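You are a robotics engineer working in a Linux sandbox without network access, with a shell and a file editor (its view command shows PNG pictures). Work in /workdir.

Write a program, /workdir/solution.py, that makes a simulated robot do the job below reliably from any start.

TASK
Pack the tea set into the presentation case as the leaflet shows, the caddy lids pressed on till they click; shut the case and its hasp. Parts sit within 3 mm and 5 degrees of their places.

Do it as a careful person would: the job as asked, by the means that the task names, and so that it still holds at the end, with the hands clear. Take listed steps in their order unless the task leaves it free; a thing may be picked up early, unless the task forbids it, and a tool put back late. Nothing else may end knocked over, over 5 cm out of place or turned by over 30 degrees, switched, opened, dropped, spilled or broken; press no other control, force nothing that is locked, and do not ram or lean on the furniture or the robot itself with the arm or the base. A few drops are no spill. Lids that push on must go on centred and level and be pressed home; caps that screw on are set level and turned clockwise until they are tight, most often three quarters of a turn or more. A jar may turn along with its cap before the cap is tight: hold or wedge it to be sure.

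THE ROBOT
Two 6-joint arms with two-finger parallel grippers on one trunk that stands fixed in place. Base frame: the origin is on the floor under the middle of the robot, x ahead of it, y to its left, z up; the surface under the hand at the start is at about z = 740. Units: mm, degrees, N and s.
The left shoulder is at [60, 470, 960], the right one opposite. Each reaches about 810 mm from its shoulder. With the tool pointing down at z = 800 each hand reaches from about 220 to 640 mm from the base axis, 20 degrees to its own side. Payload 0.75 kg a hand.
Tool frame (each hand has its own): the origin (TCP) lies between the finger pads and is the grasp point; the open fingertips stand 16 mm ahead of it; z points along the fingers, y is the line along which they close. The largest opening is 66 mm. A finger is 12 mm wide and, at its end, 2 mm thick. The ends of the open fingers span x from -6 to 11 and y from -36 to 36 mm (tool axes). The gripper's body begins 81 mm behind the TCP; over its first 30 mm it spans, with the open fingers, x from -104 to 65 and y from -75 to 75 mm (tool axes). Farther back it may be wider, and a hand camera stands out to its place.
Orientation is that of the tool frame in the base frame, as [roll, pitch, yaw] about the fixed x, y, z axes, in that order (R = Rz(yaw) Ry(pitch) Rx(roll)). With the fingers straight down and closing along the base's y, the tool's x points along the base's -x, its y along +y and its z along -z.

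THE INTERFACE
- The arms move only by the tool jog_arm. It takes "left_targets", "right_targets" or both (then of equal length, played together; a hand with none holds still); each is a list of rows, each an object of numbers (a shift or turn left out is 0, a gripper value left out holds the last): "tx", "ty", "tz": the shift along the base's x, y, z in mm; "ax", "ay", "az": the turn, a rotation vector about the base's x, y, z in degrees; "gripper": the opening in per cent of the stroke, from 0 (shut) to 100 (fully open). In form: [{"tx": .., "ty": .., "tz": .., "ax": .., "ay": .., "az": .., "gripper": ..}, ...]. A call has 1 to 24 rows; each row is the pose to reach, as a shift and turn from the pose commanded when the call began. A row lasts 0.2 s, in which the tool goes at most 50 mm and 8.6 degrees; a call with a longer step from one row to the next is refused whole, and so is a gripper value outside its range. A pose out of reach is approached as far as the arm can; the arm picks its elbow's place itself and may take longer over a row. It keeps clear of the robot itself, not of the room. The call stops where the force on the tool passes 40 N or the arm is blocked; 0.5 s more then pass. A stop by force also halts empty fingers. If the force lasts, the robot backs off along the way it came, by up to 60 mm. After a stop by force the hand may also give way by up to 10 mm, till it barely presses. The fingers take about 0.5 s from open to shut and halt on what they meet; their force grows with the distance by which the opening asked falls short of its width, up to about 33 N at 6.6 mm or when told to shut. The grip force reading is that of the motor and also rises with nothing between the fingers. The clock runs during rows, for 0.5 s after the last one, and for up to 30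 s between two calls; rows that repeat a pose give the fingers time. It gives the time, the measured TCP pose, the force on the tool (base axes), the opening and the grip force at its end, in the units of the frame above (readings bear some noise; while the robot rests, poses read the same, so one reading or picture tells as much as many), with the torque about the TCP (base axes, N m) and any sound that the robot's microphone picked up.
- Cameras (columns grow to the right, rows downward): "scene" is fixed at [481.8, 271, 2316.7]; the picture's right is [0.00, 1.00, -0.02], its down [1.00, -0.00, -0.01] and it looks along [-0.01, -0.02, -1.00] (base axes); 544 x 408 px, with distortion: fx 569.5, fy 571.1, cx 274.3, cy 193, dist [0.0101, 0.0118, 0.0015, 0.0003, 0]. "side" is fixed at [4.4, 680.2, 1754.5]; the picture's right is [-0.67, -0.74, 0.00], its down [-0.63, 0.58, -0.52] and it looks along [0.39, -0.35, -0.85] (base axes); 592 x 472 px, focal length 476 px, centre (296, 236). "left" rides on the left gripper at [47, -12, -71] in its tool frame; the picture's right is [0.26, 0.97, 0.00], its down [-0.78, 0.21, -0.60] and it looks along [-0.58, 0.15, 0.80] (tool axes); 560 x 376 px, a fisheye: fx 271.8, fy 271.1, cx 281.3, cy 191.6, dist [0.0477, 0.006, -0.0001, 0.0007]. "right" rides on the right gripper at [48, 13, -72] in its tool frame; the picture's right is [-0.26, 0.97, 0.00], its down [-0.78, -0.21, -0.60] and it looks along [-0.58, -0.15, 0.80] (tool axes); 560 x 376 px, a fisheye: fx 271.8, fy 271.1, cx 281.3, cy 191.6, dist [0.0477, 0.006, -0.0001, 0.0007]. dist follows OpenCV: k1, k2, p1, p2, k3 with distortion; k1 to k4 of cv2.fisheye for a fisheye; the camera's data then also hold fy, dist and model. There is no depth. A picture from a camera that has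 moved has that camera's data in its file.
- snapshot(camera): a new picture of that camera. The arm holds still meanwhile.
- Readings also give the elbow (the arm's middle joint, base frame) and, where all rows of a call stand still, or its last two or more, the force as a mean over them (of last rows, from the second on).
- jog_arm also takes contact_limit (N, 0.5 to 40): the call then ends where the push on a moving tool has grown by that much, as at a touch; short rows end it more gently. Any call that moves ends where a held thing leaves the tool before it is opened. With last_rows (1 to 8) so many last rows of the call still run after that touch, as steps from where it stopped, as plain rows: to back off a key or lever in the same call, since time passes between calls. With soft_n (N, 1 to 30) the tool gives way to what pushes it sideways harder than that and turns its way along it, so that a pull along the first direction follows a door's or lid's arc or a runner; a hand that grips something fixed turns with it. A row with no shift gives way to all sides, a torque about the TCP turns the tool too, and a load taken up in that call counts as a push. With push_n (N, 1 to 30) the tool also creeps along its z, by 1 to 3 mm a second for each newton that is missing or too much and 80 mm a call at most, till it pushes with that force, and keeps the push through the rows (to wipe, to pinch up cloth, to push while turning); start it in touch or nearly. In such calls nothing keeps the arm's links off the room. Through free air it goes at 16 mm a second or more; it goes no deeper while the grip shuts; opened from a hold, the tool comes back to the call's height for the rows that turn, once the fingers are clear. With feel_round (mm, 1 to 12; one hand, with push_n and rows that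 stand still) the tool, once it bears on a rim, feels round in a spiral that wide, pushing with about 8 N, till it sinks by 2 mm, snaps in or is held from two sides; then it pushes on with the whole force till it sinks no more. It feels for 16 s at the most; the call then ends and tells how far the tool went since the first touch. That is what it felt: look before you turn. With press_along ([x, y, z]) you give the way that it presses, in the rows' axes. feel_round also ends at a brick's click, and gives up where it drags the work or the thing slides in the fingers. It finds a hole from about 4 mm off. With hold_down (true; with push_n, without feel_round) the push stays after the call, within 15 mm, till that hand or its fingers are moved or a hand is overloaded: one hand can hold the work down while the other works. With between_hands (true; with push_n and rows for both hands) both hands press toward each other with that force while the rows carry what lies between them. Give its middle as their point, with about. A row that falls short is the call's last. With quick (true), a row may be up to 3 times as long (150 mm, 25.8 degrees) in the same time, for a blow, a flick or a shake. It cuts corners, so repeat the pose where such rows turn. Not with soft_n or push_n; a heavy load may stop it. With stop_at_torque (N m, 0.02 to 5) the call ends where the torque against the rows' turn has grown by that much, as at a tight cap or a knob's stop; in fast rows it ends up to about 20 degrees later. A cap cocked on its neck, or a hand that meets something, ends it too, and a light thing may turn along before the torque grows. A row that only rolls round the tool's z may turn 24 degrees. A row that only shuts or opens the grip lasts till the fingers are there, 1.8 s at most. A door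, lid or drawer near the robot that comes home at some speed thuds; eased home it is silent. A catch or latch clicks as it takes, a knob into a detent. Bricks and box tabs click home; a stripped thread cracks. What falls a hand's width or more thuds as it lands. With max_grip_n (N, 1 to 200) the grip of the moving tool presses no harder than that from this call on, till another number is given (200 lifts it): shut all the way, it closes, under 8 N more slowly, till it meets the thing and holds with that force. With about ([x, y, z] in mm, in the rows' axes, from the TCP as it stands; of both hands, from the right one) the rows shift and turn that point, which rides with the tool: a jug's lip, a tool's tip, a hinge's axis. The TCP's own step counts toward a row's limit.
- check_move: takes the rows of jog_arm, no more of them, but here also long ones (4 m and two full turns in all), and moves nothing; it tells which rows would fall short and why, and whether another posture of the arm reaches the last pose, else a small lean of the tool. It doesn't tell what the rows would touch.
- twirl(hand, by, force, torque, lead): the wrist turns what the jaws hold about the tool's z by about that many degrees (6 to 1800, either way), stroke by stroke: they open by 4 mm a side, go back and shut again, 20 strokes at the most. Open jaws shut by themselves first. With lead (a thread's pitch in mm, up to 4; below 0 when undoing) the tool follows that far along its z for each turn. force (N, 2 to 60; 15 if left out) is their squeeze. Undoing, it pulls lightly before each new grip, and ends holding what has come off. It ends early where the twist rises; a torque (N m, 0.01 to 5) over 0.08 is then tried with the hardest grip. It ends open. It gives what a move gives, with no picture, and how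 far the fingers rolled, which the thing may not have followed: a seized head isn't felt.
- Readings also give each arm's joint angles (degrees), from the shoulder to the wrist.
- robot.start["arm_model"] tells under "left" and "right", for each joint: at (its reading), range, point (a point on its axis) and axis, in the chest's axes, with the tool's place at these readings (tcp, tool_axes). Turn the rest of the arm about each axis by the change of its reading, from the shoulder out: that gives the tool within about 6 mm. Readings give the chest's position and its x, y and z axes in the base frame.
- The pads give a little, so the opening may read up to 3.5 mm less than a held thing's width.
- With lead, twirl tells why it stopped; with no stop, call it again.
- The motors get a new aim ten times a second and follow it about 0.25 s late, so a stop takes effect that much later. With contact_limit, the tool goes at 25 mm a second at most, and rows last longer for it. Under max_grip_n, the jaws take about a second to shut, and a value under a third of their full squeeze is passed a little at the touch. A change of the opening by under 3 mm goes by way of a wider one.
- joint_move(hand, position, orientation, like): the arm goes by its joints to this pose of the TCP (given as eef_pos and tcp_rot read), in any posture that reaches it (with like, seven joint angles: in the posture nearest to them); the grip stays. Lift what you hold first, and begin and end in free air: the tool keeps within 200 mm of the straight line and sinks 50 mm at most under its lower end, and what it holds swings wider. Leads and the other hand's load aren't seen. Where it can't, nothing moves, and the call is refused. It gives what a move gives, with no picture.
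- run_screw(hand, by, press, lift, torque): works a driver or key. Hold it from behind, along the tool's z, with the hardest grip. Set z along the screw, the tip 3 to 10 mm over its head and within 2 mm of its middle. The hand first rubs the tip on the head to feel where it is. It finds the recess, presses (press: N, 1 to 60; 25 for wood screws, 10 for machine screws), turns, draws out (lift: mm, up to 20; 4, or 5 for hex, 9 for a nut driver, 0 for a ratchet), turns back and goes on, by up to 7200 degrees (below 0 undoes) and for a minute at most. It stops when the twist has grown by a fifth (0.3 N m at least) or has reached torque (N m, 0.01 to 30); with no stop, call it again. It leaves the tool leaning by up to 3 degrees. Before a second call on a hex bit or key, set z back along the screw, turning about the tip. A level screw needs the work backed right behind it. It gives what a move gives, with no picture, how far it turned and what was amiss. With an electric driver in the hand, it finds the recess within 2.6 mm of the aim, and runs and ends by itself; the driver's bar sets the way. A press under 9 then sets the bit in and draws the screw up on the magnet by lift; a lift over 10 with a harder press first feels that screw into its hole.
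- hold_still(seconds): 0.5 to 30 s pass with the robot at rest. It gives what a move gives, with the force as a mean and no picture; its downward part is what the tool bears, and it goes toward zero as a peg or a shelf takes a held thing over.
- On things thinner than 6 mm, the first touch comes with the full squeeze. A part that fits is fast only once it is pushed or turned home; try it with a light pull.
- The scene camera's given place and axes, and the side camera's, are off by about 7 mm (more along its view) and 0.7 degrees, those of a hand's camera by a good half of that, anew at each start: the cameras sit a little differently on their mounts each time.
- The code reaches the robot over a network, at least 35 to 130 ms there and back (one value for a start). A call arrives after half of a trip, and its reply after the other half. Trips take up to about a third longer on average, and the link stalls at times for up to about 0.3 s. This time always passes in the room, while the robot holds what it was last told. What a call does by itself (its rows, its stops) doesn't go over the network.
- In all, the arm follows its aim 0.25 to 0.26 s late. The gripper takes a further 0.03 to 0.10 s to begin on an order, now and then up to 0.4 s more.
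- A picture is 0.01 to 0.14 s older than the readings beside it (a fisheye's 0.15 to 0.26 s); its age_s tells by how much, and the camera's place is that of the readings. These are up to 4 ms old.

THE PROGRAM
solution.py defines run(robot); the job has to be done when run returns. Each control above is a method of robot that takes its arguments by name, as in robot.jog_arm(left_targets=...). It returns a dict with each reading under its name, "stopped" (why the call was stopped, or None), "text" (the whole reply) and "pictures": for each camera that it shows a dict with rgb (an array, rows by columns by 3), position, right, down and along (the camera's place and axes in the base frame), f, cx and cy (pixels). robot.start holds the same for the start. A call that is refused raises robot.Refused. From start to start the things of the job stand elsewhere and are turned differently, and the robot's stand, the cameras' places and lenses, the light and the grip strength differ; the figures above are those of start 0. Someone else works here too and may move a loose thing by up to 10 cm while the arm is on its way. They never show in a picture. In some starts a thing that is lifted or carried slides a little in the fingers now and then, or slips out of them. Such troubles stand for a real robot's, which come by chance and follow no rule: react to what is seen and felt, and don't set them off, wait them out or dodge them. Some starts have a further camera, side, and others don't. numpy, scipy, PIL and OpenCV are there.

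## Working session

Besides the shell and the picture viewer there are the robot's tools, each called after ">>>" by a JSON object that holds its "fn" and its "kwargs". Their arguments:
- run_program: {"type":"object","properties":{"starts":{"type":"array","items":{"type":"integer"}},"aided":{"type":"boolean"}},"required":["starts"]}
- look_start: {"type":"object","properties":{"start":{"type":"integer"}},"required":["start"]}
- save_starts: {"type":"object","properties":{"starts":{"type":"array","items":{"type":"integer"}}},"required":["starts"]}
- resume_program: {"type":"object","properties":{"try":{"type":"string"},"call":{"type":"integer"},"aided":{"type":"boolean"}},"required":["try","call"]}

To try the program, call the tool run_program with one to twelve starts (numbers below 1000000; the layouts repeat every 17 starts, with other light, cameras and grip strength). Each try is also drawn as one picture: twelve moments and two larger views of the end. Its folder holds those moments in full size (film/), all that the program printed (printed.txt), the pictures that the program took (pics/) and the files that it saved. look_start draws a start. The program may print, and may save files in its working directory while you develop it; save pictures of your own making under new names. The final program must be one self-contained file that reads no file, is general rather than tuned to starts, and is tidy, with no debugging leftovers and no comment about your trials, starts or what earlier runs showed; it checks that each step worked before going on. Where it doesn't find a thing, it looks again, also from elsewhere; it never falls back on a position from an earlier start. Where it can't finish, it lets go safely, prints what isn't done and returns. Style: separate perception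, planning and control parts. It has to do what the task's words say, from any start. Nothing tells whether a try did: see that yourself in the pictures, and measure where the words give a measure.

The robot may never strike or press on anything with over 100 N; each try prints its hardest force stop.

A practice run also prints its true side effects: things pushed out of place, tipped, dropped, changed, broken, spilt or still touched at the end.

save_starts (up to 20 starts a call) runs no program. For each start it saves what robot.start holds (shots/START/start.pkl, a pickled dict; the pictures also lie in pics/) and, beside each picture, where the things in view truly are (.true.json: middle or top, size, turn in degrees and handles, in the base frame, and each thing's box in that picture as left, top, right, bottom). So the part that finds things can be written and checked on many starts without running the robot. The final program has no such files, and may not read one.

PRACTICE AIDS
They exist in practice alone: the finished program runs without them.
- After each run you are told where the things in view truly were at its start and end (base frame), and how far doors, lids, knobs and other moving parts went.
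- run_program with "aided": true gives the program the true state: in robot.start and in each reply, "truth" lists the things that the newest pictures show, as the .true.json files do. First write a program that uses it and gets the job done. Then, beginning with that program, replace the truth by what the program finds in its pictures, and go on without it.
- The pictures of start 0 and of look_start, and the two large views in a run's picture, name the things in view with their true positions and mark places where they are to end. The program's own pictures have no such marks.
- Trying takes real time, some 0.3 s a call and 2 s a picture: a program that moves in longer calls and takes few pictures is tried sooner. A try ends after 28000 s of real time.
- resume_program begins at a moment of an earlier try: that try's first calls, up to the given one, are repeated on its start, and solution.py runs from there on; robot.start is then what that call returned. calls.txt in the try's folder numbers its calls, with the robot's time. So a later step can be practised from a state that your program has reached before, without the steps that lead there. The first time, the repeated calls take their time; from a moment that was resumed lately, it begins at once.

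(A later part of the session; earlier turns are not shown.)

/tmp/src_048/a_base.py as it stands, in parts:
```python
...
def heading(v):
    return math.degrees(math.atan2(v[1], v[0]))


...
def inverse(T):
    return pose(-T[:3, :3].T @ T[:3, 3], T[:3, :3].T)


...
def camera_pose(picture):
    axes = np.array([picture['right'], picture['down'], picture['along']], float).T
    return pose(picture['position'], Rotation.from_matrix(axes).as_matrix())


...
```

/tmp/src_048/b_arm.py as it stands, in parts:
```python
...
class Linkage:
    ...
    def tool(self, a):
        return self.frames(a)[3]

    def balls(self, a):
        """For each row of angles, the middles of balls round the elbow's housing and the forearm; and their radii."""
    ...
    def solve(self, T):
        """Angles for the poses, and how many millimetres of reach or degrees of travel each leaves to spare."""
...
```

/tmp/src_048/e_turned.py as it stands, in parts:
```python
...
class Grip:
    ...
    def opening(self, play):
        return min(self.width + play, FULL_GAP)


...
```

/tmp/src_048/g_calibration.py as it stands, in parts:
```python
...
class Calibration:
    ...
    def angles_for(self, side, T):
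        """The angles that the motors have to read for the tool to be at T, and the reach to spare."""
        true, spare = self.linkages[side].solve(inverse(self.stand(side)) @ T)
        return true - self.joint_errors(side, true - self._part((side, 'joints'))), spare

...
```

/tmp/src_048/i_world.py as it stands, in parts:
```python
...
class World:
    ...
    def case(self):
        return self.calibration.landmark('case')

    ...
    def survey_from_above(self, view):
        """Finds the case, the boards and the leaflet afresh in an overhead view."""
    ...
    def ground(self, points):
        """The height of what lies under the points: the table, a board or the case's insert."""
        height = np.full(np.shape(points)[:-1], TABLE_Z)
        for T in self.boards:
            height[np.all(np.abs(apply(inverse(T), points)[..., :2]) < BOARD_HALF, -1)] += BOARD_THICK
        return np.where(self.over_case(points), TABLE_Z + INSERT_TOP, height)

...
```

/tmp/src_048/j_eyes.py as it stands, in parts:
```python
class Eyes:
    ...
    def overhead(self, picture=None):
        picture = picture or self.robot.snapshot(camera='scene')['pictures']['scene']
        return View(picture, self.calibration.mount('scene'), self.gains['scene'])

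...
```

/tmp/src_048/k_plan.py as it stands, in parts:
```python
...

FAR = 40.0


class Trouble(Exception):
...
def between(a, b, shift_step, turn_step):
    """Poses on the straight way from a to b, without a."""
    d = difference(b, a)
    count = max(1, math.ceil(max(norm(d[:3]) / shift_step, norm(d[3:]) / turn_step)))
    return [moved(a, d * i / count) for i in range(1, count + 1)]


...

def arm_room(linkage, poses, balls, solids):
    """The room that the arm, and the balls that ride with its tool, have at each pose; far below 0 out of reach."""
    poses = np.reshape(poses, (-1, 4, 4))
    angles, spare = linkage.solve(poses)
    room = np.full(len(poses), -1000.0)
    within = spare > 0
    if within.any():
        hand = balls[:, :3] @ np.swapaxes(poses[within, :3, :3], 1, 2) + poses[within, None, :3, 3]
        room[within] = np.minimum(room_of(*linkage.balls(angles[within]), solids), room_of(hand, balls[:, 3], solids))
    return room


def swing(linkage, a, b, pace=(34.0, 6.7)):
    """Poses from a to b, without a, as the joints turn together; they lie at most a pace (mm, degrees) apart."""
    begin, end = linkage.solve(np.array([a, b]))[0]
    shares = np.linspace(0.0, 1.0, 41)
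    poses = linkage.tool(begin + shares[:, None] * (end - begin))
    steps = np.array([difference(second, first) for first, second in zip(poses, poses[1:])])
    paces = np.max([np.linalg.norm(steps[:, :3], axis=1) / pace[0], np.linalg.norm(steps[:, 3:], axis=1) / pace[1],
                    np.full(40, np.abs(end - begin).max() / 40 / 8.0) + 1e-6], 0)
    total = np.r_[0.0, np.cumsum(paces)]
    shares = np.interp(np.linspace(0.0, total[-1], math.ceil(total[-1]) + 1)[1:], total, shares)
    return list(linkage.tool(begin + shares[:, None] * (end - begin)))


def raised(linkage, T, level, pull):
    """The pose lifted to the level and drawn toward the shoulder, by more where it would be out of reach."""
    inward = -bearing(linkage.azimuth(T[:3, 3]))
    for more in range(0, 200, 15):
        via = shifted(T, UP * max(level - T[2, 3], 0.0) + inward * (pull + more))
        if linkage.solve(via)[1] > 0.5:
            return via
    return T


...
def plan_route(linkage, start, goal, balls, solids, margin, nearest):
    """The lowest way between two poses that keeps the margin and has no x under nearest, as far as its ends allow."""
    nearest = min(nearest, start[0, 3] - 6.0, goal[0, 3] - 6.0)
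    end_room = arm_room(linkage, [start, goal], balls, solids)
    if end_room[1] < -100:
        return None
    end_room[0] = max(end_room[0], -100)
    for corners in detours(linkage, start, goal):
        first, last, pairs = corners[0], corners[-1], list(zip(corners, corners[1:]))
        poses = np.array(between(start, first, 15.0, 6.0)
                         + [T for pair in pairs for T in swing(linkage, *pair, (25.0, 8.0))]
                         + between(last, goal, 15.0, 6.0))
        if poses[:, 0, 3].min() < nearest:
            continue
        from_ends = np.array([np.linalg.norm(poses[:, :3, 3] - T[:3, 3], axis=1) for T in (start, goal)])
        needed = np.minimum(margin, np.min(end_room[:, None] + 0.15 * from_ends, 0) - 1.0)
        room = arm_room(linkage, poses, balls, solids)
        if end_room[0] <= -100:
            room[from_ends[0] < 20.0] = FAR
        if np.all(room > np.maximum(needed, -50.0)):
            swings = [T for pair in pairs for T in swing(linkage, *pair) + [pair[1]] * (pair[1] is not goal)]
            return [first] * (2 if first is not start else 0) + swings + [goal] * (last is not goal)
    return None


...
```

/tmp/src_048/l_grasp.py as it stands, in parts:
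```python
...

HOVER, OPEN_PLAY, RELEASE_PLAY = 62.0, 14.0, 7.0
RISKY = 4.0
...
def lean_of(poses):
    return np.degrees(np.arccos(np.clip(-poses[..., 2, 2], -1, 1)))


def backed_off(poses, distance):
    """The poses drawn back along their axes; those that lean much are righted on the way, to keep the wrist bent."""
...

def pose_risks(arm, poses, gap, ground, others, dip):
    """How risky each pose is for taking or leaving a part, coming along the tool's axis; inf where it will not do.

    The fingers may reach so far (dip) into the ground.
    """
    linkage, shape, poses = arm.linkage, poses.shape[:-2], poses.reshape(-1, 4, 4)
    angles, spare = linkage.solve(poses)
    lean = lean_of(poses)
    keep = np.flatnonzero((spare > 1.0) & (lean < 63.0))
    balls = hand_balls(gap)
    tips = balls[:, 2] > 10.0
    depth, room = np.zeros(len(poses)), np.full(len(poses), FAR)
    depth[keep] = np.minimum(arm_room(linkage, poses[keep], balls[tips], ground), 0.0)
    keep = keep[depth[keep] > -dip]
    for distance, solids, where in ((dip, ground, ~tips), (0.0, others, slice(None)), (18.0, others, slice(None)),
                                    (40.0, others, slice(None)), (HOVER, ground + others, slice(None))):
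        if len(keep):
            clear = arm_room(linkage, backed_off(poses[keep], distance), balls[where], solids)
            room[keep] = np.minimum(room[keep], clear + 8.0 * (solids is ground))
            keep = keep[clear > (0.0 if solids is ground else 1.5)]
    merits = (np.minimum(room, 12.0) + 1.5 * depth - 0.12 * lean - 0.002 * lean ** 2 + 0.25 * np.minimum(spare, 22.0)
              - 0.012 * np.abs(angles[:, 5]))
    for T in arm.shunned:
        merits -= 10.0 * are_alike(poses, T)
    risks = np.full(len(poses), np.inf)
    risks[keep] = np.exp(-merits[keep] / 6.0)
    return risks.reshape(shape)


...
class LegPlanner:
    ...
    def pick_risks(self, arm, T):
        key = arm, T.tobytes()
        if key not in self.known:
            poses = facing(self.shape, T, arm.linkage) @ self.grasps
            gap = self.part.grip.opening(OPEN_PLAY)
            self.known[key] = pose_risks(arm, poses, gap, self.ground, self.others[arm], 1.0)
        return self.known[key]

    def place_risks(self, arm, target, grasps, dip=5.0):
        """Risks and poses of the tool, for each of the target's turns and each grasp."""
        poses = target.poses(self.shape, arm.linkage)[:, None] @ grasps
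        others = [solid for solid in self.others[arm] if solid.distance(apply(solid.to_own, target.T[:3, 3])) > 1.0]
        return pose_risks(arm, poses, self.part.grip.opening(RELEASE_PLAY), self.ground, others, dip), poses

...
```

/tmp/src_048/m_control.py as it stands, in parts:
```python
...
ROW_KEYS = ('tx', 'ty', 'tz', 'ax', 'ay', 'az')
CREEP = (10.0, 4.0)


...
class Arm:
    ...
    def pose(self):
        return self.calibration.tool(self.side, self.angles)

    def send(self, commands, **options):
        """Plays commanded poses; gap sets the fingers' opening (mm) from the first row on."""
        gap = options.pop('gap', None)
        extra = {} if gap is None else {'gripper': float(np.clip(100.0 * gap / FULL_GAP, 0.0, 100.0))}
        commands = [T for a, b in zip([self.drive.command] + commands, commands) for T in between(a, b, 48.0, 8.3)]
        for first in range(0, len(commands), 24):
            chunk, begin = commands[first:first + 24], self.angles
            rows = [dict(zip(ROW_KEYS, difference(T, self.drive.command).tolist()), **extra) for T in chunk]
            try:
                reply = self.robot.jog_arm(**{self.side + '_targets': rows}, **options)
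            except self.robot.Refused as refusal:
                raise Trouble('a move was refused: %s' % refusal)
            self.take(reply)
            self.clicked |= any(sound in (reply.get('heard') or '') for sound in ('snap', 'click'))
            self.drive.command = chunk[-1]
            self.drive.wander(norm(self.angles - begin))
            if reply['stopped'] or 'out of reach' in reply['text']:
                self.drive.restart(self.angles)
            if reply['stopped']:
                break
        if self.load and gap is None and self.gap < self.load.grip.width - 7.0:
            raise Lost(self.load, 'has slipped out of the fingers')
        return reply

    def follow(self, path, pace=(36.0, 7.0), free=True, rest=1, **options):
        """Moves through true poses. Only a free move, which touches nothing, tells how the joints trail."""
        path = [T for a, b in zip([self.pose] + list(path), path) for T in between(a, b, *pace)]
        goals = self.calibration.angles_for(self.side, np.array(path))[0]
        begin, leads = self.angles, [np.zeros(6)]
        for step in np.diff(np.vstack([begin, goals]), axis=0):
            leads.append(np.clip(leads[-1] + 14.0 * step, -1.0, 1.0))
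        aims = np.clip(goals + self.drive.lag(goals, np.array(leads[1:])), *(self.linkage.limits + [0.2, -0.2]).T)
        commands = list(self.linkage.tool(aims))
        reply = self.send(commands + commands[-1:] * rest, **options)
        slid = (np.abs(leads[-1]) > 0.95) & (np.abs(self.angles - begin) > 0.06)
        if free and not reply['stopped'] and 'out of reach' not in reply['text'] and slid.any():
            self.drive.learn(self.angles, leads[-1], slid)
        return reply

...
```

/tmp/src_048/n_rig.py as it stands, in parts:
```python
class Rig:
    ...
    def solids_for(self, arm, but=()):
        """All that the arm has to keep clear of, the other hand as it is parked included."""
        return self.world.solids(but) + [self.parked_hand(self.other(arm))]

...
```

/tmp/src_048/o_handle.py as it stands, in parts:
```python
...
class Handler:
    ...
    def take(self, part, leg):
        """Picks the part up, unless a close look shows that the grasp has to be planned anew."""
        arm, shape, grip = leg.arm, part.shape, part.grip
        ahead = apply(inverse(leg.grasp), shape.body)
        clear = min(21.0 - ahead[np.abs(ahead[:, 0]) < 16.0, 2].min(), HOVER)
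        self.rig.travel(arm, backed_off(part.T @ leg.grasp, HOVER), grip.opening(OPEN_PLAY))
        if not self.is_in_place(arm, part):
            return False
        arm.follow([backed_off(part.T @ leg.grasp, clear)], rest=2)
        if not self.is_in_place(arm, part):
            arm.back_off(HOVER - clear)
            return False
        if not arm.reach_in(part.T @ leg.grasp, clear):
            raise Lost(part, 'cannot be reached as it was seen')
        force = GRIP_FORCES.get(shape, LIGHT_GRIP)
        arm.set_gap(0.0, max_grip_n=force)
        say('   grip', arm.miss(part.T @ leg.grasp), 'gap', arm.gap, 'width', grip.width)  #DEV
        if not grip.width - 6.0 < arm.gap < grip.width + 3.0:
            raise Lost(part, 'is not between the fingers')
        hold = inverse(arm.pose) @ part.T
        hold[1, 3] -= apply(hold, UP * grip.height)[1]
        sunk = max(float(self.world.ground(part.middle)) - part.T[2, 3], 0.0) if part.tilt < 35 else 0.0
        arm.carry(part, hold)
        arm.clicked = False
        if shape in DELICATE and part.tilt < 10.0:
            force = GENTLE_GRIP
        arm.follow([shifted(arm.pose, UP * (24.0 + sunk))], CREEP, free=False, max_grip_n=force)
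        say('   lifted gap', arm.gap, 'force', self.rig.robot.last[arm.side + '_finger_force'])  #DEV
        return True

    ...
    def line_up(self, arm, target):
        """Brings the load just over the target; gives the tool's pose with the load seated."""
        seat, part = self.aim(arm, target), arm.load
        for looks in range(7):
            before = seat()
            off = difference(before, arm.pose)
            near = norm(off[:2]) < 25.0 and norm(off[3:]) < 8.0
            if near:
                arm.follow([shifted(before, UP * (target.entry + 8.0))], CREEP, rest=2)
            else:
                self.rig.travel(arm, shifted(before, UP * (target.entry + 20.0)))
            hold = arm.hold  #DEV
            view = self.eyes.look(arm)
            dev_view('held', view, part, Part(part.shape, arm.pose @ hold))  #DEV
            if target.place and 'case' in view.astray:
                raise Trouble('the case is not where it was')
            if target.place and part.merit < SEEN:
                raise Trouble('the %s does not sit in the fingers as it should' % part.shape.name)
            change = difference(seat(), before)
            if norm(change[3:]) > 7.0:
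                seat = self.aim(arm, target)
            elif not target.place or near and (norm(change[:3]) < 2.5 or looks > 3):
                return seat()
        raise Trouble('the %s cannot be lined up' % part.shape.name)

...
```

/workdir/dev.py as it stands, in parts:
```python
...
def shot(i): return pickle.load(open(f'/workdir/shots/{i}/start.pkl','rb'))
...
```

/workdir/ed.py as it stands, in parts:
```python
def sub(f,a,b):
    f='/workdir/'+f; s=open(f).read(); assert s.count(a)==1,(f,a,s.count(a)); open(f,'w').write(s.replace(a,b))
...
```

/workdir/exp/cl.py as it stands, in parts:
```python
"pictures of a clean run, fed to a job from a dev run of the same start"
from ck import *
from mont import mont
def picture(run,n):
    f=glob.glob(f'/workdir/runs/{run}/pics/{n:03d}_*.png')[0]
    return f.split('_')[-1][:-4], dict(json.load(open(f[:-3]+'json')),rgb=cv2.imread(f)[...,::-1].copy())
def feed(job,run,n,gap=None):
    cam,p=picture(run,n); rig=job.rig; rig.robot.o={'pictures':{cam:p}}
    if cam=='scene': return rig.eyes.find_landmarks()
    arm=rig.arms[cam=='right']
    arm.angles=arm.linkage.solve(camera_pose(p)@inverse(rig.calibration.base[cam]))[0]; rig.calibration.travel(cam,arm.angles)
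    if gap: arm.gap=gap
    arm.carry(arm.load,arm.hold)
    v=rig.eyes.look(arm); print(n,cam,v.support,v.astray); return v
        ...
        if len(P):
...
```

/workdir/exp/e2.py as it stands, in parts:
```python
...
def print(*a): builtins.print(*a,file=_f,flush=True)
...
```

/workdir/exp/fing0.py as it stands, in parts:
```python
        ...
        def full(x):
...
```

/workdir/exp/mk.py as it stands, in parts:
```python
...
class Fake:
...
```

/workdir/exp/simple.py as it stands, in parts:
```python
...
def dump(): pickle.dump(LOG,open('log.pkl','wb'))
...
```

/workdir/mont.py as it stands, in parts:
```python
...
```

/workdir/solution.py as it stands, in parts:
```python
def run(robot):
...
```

View /workdir/v/a.png

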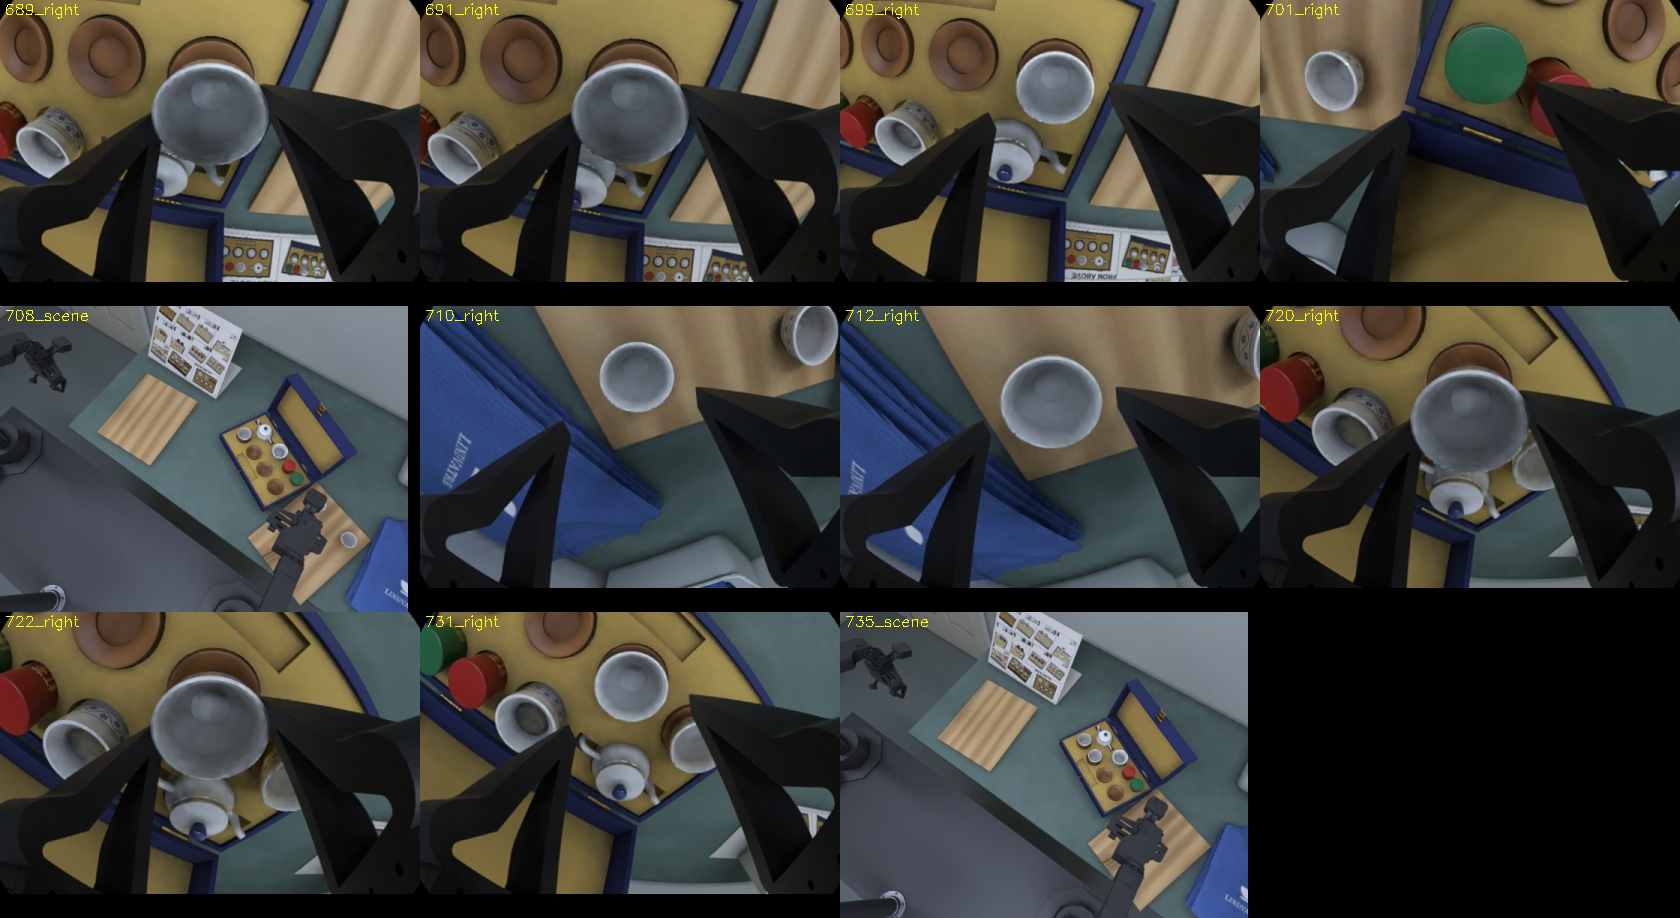

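>>> {"fn": "save_starts", "kwargs": {"starts": [101]}}

```text
shots/101: start.pkl, pics/000_scene.true.json, pics/000_right.true.json, pics/000_left.true.json, pics/000_side.true.json
```

```bash
cd /workdir; cat >> exp/cl.py <<'E'
def job_from(run,upto,first=None):
    s=int(run.split('start')[1]); job=Job(Fake(shot(s))); rig=job.rig
    rig.world.survey_from_above(rig.eyes.overhead(rig.robot.start['pictures']['scene']))
    ns=sorted(int(os.path.basename(f).split('_')[0]) for f in glob.glob(f'/workdir/runs/{run}/pics/*.png'))
    for n in ns:
        if 0<n<=upto: feed(job,run,n,66)
    return job
def pose_at(job,run,n):
    cam,p=picture(run,n); C=job.rig.calibration
    return C.tool(cam,C.linkages[cam].solve(camera_pose(p)@inverse(C.base[cam]))[0])
E
cat > /tmp/t.py <<'E'
from cl import *
R='048_start101'; job=job_from(R,30); rig=job.rig; W=job.world; arm=rig.arms[1]
feed(job,R,423); 
for n in (678,680,682,699): feed(job,R,n,55)
S,G=pose_at(job,R,699),pose_at(job,R,701); print(W.case[:3,3],heading(W.case[:3,0])); print(S[:3,3],G[:3,3],arm.linkage.solve(np.array([S,G])),lean_of(np.array([S,G])))
arm.gap=50; B=arm.balls(58); so=rig.solids_for(arm); print(arm_room(arm.linkage,[S,G],B,so))
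for m in (20,12,5):
    route=plan_route(arm.linkage,S,G,B,so,m,-np.inf)
    if route:
        path=np.array([T for a,b in zip([S]+route,route) for T in between(a,b,36,7)])
        print(m); print(np.c_[path[:,:3,3],arm.linkage.solve(path)[0],arm_room(arm.linkage,path,B,so)]); break
pickle.dump((S,G,W.case),open('/tmp/sg.pkl','wb'))
E
./py /tmp/t.py | tail -32
```

```text
29 right {} []
678 right {'case': (np.float64(90.17836188442041), np.int64(157)), 'right board': (np.float64(28.222474022921904), np.int64(34))} []
680 right {'case': (np.float64(118.51199011875875), np.int64(188)), 'right board': (np.float64(62.40033547350518), np.int64(72))} []
682 right {'case': (np.float64(124.32777554427999), np.int64(186)), 'right board': (np.float64(40.562975119506554), np.int64(54))} []
699 right {'case': (np.float64(110.07615026884744), np.int64(206)), 'left board': (np.float64(30.51371593119098), np.int64(31))} ['case']
[ 478.5 -145.   740. ] -91.24915701006326
[454.8 -33.4 863.7] [ 543.3 -419.3  846.2] (array([[ 47.8,  68.4,  12.4,   0.3, 101.6,  19.1],
       [  6. ,  34.1,  81.3,  -0. ,  65.3,  -0.3]]), array([ 0. , 52.9])) [2.4 0.8]
[34.4 40. ]
20
[[ 447.3  -41.8  894.3   47.8   58.6   26.     0.3   97.8   19.    40. ]
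 [ 439.8  -50.1  924.9   47.8   53.4   30.2    0.3   98.8   19.    40. ]
 [ 432.2  -58.5  955.6   47.8   49.5   31.9    0.3  101.1   19.    40. ]
 [ 424.7  -66.8  986.2   47.8   46.5   31.6    0.3  104.4   19.1   40. ]
 [ 424.7  -66.8  986.2   47.8   46.5   31.6    0.3  104.4   19.1   40. ]
 [ 445.6  -90.9  987.1   44.4   44.9   34.3    0.3  103.1   17.5   40. ]
 [ 464.9 -116.5  987.9   41.    43.3   37.1    0.3  101.7   15.9   40. ]
 [ 482.3 -143.3  988.5   37.6   41.7   39.9    0.3  100.4   14.4   40. ]
 [ 497.8 -171.2  988.9   34.2   40.1   42.7    0.2   99.1   12.8   40. ]
 [ 511.3 -200.2  989.2   30.8   38.5   45.5    0.2   97.7   11.2   40. ]
 [ 522.7 -230.1  989.3   27.3   36.9   48.3    0.2   96.3    9.6   40. ]
 [ 531.9 -260.7  989.3   23.9   35.3   51.2    0.1   95.     8.    40. ]
 [ 538.9 -291.9  989.1   20.4   33.6   54.1    0.1   93.6    6.4   40. ]
 [ 543.6 -323.6  988.6   16.8   32.    57.     0.1   92.2    4.7   40. ]
 [ 545.9 -355.5  988.    13.2   30.3   59.9    0.1   90.8    3.1   40. ]
 [ 545.8 -387.4  987.2    9.6   28.6   62.9    0.    89.4    1.4   40. ]
 [ 543.3 -419.3  986.2    6.    26.9   65.9   -0.    87.9   -0.3   40. ]
 [ 543.3 -419.3  986.2    6.    26.9   65.9   -0.    87.9   -0.3   40. ]
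 [ 543.3 -419.3  951.2    6.    27.7   71.3   -0.    81.7   -0.3   40. ]
 [ 543.3 -419.3  916.2    6.    29.2   75.6   -0.    75.9   -0.3   40. ]
 [ 543.3 -419.3  881.2    6.    31.4   78.9   -0.    70.4   -0.3   40. ]
 [ 543.3 -419.3  846.2    6.    34.1   81.3   -0.    65.3   -0.3   40. ]]
```

```bash
cd /workdir; cat src/l_haul.py src/l_places.py exp/mock.py; grep -n " way\| haul\|  case " runs/049_start105/log.txt | grep -v "   way" | cut -c1-200
```

```text
# ======================================================================
# Planning: sliding the case round till it faces the robot, where the hands reach all of it
# ======================================================================

FACING_YAW, HANDY_X = -90.0, (462.0, 478.0, 494.0)
PINCH_DEPTH = 5.5


def is_handy(world):
    x, y = world.case[:2, 3]
    return (abs(wrap(heading(world.case[:3, 0]) - FACING_YAW)) < 7.0 and HANDY_X[0] - 20.0 < x < HANDY_X[-1] + 10.0
            and abs(y - world.middle[1]) < 45.0)


def stranded(rig, case):
    """The parts that the case, at that pose, would keep the hands from."""
    parts, far_away = rig.world.parts, shifted(case, vec(2000.0, 0.0, 0.0))
    return [part for part in parts if case_clearance(case, part.middle[None])[0] < 130.0
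            and not LegPlanner(rig, part, parts, case).can_take() and LegPlanner(rig, part, parts, far_away).can_take()]


def case_clearance(ways, points):
    """The distances of the points from the open case, for each of an array of its poses."""
    own = (points - ways[..., None, :3, 3]) @ ways[..., :3, :3]
    return np.minimum(box_distance(own, *CASE_BOX), box_distance(apply(inverse(lid_pose(LID_OPEN)), own), *LID_BOX))


def cheapest_way(world, stations, costs, detour):
    """Of the case's ways through four stations (x, y, yaw) each, the cheapest; and the parts that are in its way.

    detour is what it costs to move a part.
    """
    ways = table_poses(np.concatenate([np.linspace(stations[:, i], stations[:, i + 1], count, axis=1)
                                       for i, count in enumerate((6, 15, 6))], 1))
    y = world.middle[1]

    def shortfall(rooms, margin):
        return np.maximum(np.minimum(margin, rooms[0, 0] - 2.0) - rooms.min(1), 0.0)

    for T in world.boards:
        edges = apply(T, board_outline(UP).point) * vec(1, 1, 0) + UP * (TABLE_Z + CASE_TOP / 2)
        costs += (shortfall(case_clearance(ways, edges[np.abs(edges[:, 1] - y) < 290.0]).min(-1), 6.0) / 7.0) ** 2
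    if world.leaflet is not None:
        corners = np.vstack([box_points(*CASE_BOX, 3), apply(lid_pose(LID_OPEN), box_points(*LID_BOX, 3))])
        corners = corners @ np.swapaxes(ways[..., :3, :3], -1, -2) + ways[..., None, :3, 3]
        costs += shortfall(leaning_board(world.leaflet).distance(corners).min(-1), 10.0) / 2.0
    blocked = {}
    for part in world.parts:
        if not part.place and abs(part.middle[1] - y) < 360.0:
            points = np.vstack(part.hulls())
            blocked[part] = shortfall(case_clearance(ways, points[::len(points) // 24 | 1]).min(-1), 14.0) > 0.0
            costs += detour * blocked[part]
    best = costs.argmin()
    corners = table_poses(stations[best])
    way = [corners[0]] + [T for a, b in zip(corners, corners[1:]) if norm(difference(a, b)) > 1.0
                          for T in between(a, b, 16.0, 6.0)]
    return np.array(way), [part for part in blocked if blocked[part][best]]


def way_round(world):
    """The way by which the case slides to a free spot, turns there and slides on; and the parts that are in it."""
    now = np.r_[world.case[:2, 3], heading(world.case[:3, 0])]
    yaw, y = now[2] + wrap(FACING_YAW - now[2]), world.middle[1]
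    pivots = [now[:2]] + [(x, y + side) for x in range(446, 600, 16) for side in range(-60, 61, 10)]
    stations = np.array([[now, [*pivot, now[2]], [*pivot, yaw], [x, y, yaw]] for pivot in pivots for x in HANDY_X])
    costs = (np.linalg.norm(np.diff(stations[..., :2], axis=1), axis=-1).sum(1) / 120.0
             + np.maximum(stations[:, 1, 0] - 520.0, 0.0) / 30.0 + np.abs(stations[:, 3, 0] - 470.0) / 25.0)
    return cheapest_way(world, stations, costs, 1.5)


def way_aside(world, part):
    """A free way by which the case slides away from a part."""
    now = np.r_[world.case[:2, 3], heading(world.case[:3, 0])]
    ends = now + disc(80.0, 10.0)
    ends = ends[(ends[:, 0] > HANDY_X[0] - 18.0) & (ends[:, 0] < max(now[0], 560.0))]
    costs = -case_clearance(table_poses(ends), part.middle[None])[:, 0] / 10.0
    return cheapest_way(world, np.stack([now + 0 * ends, ends, ends, ends], 1), costs, 100.0)[0]


def case_pinches():
    """The widths and the tool's poses at which the fingers hold the case between a saucer's well and an outer wall."""
    tip = pose(-vec(PAD_X, 0.0, 16.0))
    for outward, numbers in ((-90, (1, 2, 3, 4)), (180, (1,)), (0, (4,))):
        out, grasps = bearing(outward), []
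        for number in numbers:
            x, y, radius, _ = WELLS['saucer %d' % number]
            inner = vec(x, y, INSERT_TOP - PINCH_DEPTH) + radius * out
            width = np.abs(out[:2]) @ CASE_HALF - inner @ out
            grasps += [pose(inner + out * width / 2, tool_axes(outward + side, lean)) @ tip
                       for side in (90, -90) for lean in range(-40, 41, 10)]
        yield width, np.array(grasps)


class Haul:
    """One pull at the case: the arm, its grasp and the poses through which the case goes."""

    def __init__(self, merit, arm, width, grasp, way):
        self.merit, self.arm, self.width, self.grasp, self.way = merit, arm, width, grasp, way


def plan_haul(rig, way):
    """The pull that safely takes the case farthest along the way."""
    world, hauls = rig.world, []
    fixed = world.furniture() + world.part_solids()
    for arm in rig.arms:
        for width, grasps in case_pinches():
            worst, rolls = np.zeros(len(grasps)), arm.linkage.solve(way[0] @ grasps)[0][:, 5]
            for step, T in enumerate(way):
                base, lid = world.case_solids(T)
                others = fixed + [lid, rig.parked_hand(rig.other(arm))]
                worst = np.maximum(worst, pose_risks(arm, T @ grasps, width + OPEN_PLAY, [base], others, 10.0))
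                rolls, before = arm.linkage.solve(T @ grasps)[0][:, 5], rolls
                worst[np.abs(rolls - before) > 60.0] = np.inf
                if not np.isfinite(worst.min()):
                    break
                if step:
                    share = step / (len(way) - 1)
                    merit = share + 0.3 * (share == 1.0) - 0.05 * worst.min() - 0.35 * (width < 40.0)
                    hauls.append(Haul(merit, arm, width, grasps[worst.argmin()], way[1:step + 1]))
    if not hauls:
        raise Trouble('no way is found to take hold of the case')
    return max(hauls, key=lambda haul: haul.merit)

# ======================================================================
# Planning: the places of the parts, in the leaflet's order
# ======================================================================

class Place:
    """Where a part belongs: over a well, its foot at a height, having passed a rim at another (case's frame).

    It is sunk so deep into what bears it, unless it goes over that, as a caddy's lid does.
    """

    def __init__(self, name, shape, well, foot, rim, base=None):
        self.name, self.shape, self.base = name, shape, base
        self.T = pose([*WELLS[well][:2], foot] if well else [0.0, np.mean(SCOOP_SLOT), foot])
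        self.entry = rim - foot
        self.sunk = 0.0 if shape in CADDY_LIDS else self.entry


def in_well(name, shape):
    return Place(name, shape, name, INSERT_TOP - WELLS[name][3], INSERT_TOP)


def on_top(name, shape, base, entry):
    rim = base.T[2, 3] + base.shape.height
    return Place(name, shape, base.name, rim - entry, rim, base)


def leaflet_places():
    teapot, pitcher = in_well('teapot', TEAPOT), in_well('pitcher', PITCHER)
    infuser = on_top('infuser', INFUSER, teapot, 30.3)
    pot_lid = Place('teapot lid', POT_LID, 'teapot', infuser.T[2, 3] + INFUSER.height - 5.3,
                    infuser.T[2, 3] + INFUSER.height, infuser)
    caddies = [in_well('red caddy', RED_CADDY), in_well('green caddy', GREEN_CADDY)]
    saucers = [in_well('saucer %d' % number, SAUCER) for number in (1, 2, 3, 4)]
    return ([teapot, pitcher, infuser, on_top('sieve', SIEVE, pitcher, 9.6), pot_lid] + caddies
            + [on_top(shape.name, shape, caddy, 12.5) for shape, caddy in zip(CADDY_LIDS, caddies)] + saucers
            + [on_top('cup' + saucer.name[-2:], CUP, saucer, 9.0) for saucer in saucers]
            + [Place('scoop', SCOOP, None, INSERT_TOP - SCOOP_SLOT_DEPTH, INSERT_TOP)])


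PLACES = leaflet_places()
"planning-level dry run: perfect arms, perception stubbed"
import sys,types
from mk import *
import sol
G=vars(sol)
class Mock:
    class Refused(Exception): pass
    def __init__(s,rig,start):
        s.rig=rig; s.start=start; s.n=0; s.t=0; s.snaps=0
        s.T={a.side:a.linkage.tool(a.angles) for a in rig.arms}; s.gap={a.side:66. for a in rig.arms}; s.last=s.reply()
        for a in rig.arms: a.drive.command=s.T[a.side]; a.robot=s; a.drive.x[:]=0; a.drive.learn=lambda *a:None; a.drive.restart=lambda *a:None
        rig.robot=rig.eyes.robot=s
    def note(s,*a,**k): pass
    def reply(s):
        o=dict(stopped=None,text='',time_s=s.t)
        for k,T in s.T.items(): o.update({k+'_eef_pos':T[:3,3].copy(),k+'_tcp_rot':Rotation.from_matrix(T[:3,:3]).as_euler('xyz',degrees=True),k+'_finger_gap':s.gap[k],k+'_force':[0,0,0],k+'_finger_force':0.})
        s.last=o; return o
    def jog_arm(s,**k):
        s.n+=1
        for side in SIDES:
            rows=k.get(side+'_targets')
            if rows:
                assert len(rows)<=24; s.t+=.2*len(rows)+.5; r=rows[-1]; s.T[side]=moved(s.T[side],np.array([r.get(x,0) for x in ROW_KEYS]))
                if 'gripper' in r:
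                    s.gap0=s.gap[side]; s.gap[side]=r['gripper']*.66
                    if r['gripper']==0 and 'max_grip_n' in k:
                        arm=s.rig.arms[side=='right']; p=min(s.rig.world.parts,key=lambda p:norm(p.middle-arm.pose[:3,3]))
                        s.gap[side]=26 if s.rig.world.lid_touched else p.grip.width-1 if k['max_grip_n']<100 else s.gap0-14
        o=s.reply()
        o['heard']='snap' if s.n%2==0 else None
        return o
    def hold_still(s,**k): return s.reply()
    def snapshot(s,camera):
        s.n+=1; s.snaps+=1; p=dict(s.start['pictures'][camera])
        if camera!='scene':
            C=s.T[camera]@s.rig.calibration.base[camera]; p.update(position=C[:3,3],right=C[:3,0],down=C[:3,1],along=C[:3,2])
        return dict(s.reply(),pictures={camera:p})
DEEP='deep' in sys.argv
def stub(name,f):
    orig=G[name]
    def g(*a,**k):
        if DEEP: orig(*a,**k)
        return f(*a,**k)
    G[name]=g
stub('see_again',lambda w,v,p,*a,**k:Part(p.shape,w.dropped(p.shape,pose(p.T[:3,3],turn_onto(p.T[:3,2],UP)@p.T[:3,:3])) if 1<p.tilt<22 and getattr(p,'touched',0) else p.T,.9))
stub('see_packed',lambda w,v,p,*a,**k:Part(p.shape,p.T,.9))
def _ih(v,tool,part,hold): return Part(part.shape,tool@hold,.9)
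stub('see_in_hand',_ih)
_carry=Arm.carry
def carry(s,p,h):
    if p: p.touched=1
    _carry(s,p,h)
Arm.carry=carry
def locate(s,v): v.support={}; v.astray=[]; v.anchor=s.world.case
Eyes.locate=locate
VERB='v' in sys.argv
G['say']=lambda *a:print(*a) if VERB or not str(a[0]).startswith('  ') else None
G['dev_trouble']=lambda e:(print('!!',e),isinstance(e,Trouble) or __import__('traceback').print_exc())
G['dev_view']=G['checkpoint']=G['dev_note']=G['dev_snap']=lambda *a,**k:None
def _hasp(w,v):
    w.looks=getattr(w,'looks',0)+1; return (5,np.zeros(3)) if w.looks<3 else (90,np.zeros(3))
G['see_hasp']=_hasp
def mock_rig(i):
    rig,D=rig_of(i); return rig,Mock(rig,next(calls_of(RUNS[i]))[2])

def stock(s): raise SystemExit('stock wanted: '+str([x.name for x in s.world.missing()]))
Rig.take_stock=stock
def bearings(s):
    for a in s.arms: s.park(a)
Rig.get_bearings=bearings
def mock_job(i):
    rig,m=mock_rig(i); rig.world.unknown=[]; rig.world.lid_touched=rig.world.hasp_shut=False; job=Job.__new__(Job); job.rig=rig; job.world=rig.world; job.handler=Handler(rig); job.inspected=False; return job,m
if __name__=='__main__':
    for i in [int(a) for a in sys.argv[1:] if a.isdigit()]:
        job,m=mock_job(i); t0=time.process_time(); print('=====',i,job.world.case[:2,3],job.world.middle[:2])
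        if 'haul' in sys.argv: G['PLACES']=[]
        try: job.work()
        except (Trouble,SystemExit) as e: print('FAILED',e)
        print('calls',m.n,'cpu %.0f'%(time.process_time()-t0),flush=True)
2:   case seen [(80760, 100.0)]
3:   case seen [(94128, 100.0)]
7: way [(528.0, 23.0, -90), (478.0, 23.0, -90)] ['cup']
19: way [(529.0, 20.0, -90), (478.0, 22.0, -90)] []
20: haul right 48.300000000000004 [109.  -78.9] lean 0 4 1.29
25:   case seen [(101640, 100.0)]
26:   case [474.8  24.6] -90.31325816596214 slip [ 1.1  1.   0.   0.   0.  -0.4]
```

```bash
cd /workdir; cat > /tmp/p.py <<'E'
from ed import *
sub('src/m_control.py','''        commands = [T for a, b in zip([self.drive.command] + commands, commands) for T in between(a, b, 48.0, 8.3)]
        for first in range(0, len(commands), 24):
            chunk, begin = commands[first:first + 24], self.angles
''','''        while commands:
            commands = subdivided(self.drive.command, commands, LONGEST_ROW)
            chunk, commands, begin = commands[:24], commands[24:], self.angles
''')
sub('src/m_control.py','''CREEP = (10.0, 4.0)
''','''LONGEST_ROW, CREEP = (48.0, 8.3), (10.0, 4.0)  # mm and degrees a row


def subdivided(start, path, pace):
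    """The path from the start on, with further poses so that none lies more than a pace from the last."""
    return [T for a, b in zip([start, *path], path) for T in between(a, b, *pace)]
''')
sub('src/m_control.py','''        path = [T for a, b in zip([self.pose] + list(path), path) for T in between(a, b, *pace)]
        goals = self.calibration.angles_for(self.side, np.array(path))[0]
        begin, leads = self.angles, [np.zeros(6)]
''','''        begin, leads = self.angles, [np.zeros(6)]
        goals = self.calibration.angles_for(self.side, np.array(subdivided(self.pose, path, pace)))[0]
        goals = np.vstack([np.linspace(a, b, 2 + int(np.abs(b - a).max() / (JOINT_PACE + 1.0)))[1:]
                           for a, b in zip([begin, *goals], goals)])
''')
sub('src/k_plan.py','''FAR = 40.0
''','''FAR = 40.0
JOINT_PACE = 8.0  # degrees a row; faster joints fall behind, and the tool leaves its way
''')
sub('src/k_plan.py','/ 40 / 8.0)','/ 40 / JOINT_PACE)')
sub('src/k_plan.py','''def arm_room(linkage, poses, balls, solids):
    """The room that the arm, and the balls that ride with its tool, have at each pose; far below 0 out of reach."""
    poses = np.reshape(poses, (-1, 4, 4))
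    angles, spare = linkage.solve(poses)
    room = np.full(len(poses), -1000.0)
    within = spare > 0
''','''def arm_room(linkage, poses, balls, solids, least_spare=0.0):
    """The room that the arm, and the balls that ride with its tool, have at each pose; far below 0 out of reach."""
    poses = np.reshape(poses, (-1, 4, 4))
    angles, spare = linkage.solve(poses)
    room = np.full(len(poses), -1000.0)
    within = spare > least_spare
''')
sub('src/k_plan.py','''        if linkage.solve(via)[1] > 0.5:''','''        if linkage.solve(via)[1] > 5.0:''')
sub('src/k_plan.py','''    end_room = arm_room(linkage, [start, goal], balls, solids)
    if end_room[1] < -100:
        return None
    end_room[0] = max(end_room[0], -100)
''','''    end_room = arm_room(linkage, [start, goal], balls, solids, vec(-np.inf, 0.0))
    if end_room[1] < -100:
        return None
''')
sub('src/k_plan.py','''        needed = np.minimum(margin, np.min(end_room[:, None] + 0.15 * from_ends, 0) - 1.0)
        room = arm_room(linkage, poses, balls, solids)
        if end_room[0] <= -100:
            room[from_ends[0] < 20.0] = FAR
        if np.all(room > np.maximum(needed, -50.0)):
''','''        needed = np.minimum(margin, np.min(end_room[:, None] + 0.15 * from_ends, 0) - 1.0)
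        if np.all(arm_room(linkage, poses, balls, solids, np.where(from_ends[0] < 20.0, -np.inf, 0.0)) > needed):
''')
sub('src/l_grasp.py','''def pose_risks(arm, poses, gap, ground, others, dip):
    """How risky each pose is for taking or leaving a part, coming along the tool's axis; inf where it will not do.

    The fingers may reach so far (dip) into the ground.
    """
    linkage, shape, poses = arm.linkage, poses.shape[:-2], poses.reshape(-1, 4, 4)
    angles, spare = linkage.solve(poses)
    lean = lean_of(poses)
    keep = np.flatnonzero((spare > 1.0) & (lean < 63.0))
''','''def pose_risks(arm, poses, gap, ground, others, dip, lift=0.0):
    """How risky each pose is for taking or leaving a part, coming along the tool's axis; inf where it will not do.

    The fingers may reach so far (dip) into the ground; with the part, the tool also gets so far (lift) above the pose.
    """
    linkage, shape, poses = arm.linkage, poses.shape[:-2], poses.reshape(-1, 4, 4)
    angles, spare = linkage.solve(poses)
    lean = lean_of(poses)
    keep = np.flatnonzero((spare > 1.0) & (lean < 63.0))
    elbows = angles[:, 2].copy()
    for others_poses in (pose(lift * UP) @ poses[keep], backed_off(poses[keep], HOVER)):
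        elbows[keep] = np.minimum(elbows[keep], linkage.solve(others_poses)[0][:, 2])
    keep = keep[elbows[keep] > linkage.bend + 7.0]
'''.replace('others_poses','nearby'))
sub('src/l_grasp.py','''              - 0.012 * np.abs(angles[:, 5]))''','''              - 0.3 * np.maximum(32.0 - elbows, 0.0) - 0.012 * np.abs(angles[:, 5]))''')
sub('src/l_grasp.py','''self.ground, self.others[arm], 1.0)''','''self.ground, self.others[arm], 1.0, LIFT)''')
sub('src/l_grasp.py','''        return pose_risks(arm, poses, self.part.grip.opening(RELEASE_PLAY), self.ground, others, dip), poses''','''        gap = self.part.grip.opening(RELEASE_PLAY)
        return pose_risks(arm, poses, gap, self.ground, others, dip, target.entry + LIFT), poses''')
sub('src/l_grasp.py','HOVER, OPEN_PLAY, RELEASE_PLAY = 62.0, 14.0, 7.0','HOVER, LIFT, OPEN_PLAY, RELEASE_PLAY = 62.0, 22.0, 14.0, 7.0')
sub('src/o_handle.py','UP * (24.0 + sunk)','UP * (LIFT + sunk)')
sub('src/o_handle.py','UP * (target.entry + 20.0)','UP * (target.entry + LIFT)')
E
./py /tmp/p.py; grep -n -B3 -A3 "trouble" runs/049_start100/log.txt | cut -c1-220; grep "stock" runs/049_start100/log.txt | cut -c1-400; grep -n -B3 -A3 "trouble" runs/049_start104/log.txt | cut -c1-220
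```

```text
100- leg sieve left risk 0.36 lean 20 tilt 0 final
101-   hover #200 sieve merit 0.59 d [ 3.3 -2.2  0.1  0.  -0.  -7.7] tilt 0.0 {'l': '14/15'} 
102-   hover #202 sieve merit 0.45 d [ 0.4  0.6  0.1  0.  -0.  -6.2] tilt 0.0 {'l': '13/14'} 
103:!! trouble: the sieve is not where it was 
104-   case seen [(87112, 100.0)]
105-  stock [('sieve', np.float64(0.75), array([656., 714., 750.]), 0)] unsure 0 spots 0 missing []
106-== checkpoint 232 packing the sieve t 447.5 cpu 61
--
191-   judged [-0.   1.6  0.3] tilt 0.1 turned 0.0 aside 1.6 raised 0.3 astride 0.7
192-   judged [-0.   1.6  0.3] tilt 0.1 turned 0.0 aside 1.6 raised 0.3 astride 0.7
193-== checkpoint 343 packing the green lid t 633.4 cpu 72
194:!! trouble: the green lid cannot be taken as it lies 
195-   case seen [(81712, 100.0)]
196-  stock [('green lid', np.float64(0.95), array([661., 551., 755.]), 0)] unsure 0 spots 0 missing []
197-== checkpoint 375 packing the green lid t 687.8 cpu 75
  stock [('cup', np.float64(0.7), array([ 374., -192.,  765.]), 0), ('cup', np.float64(0.69), array([ 549., -261.,  757.]), 0), ('pitcher', np.float64(0.63), array([388., 374., 765.]), 0), ('cup', np.float64(0.69), array([319., -26., 757.]), 0), ('cup', np.float64(0.68), array([657., -62., 765.]), 0), ('red caddy', np.float64(0.66), array([572., 496., 777.]), 0), ('green caddy', np.float64(0.67), 
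  stock [('cup', np.float64(0.66), array([657., -62., 765.]), 0)] unsure 0 spots 1 missing []
  stock [('sieve', np.float64(0.75), array([656., 714., 750.]), 0)] unsure 0 spots 0 missing []
  stock [('green lid', np.float64(0.95), array([661., 551., 755.]), 0)] unsure 0 spots 0 missing []
138-== checkpoint 247 packing the red caddy t 457.6 cpu 67
139- leg red caddy right risk 0.75 lean 30 tilt 0 final
140-   hover #250 red caddy merit 0.12 d [ 0.7 12.3  0.   0.  -0.   0. ] tilt 0.0 {'c': '58/62', 'r': '8/9'} 
141:!! trouble: the red caddy is not where it was 
142-   case seen [(75376, 100.0)]
143-  stock [('red caddy', np.float64(0.85), array([327., 126., 769.]), 0)] unsure 0 spots 1 missing []
144-== checkpoint 281 packing the red caddy t 513.9 cpu 70
```

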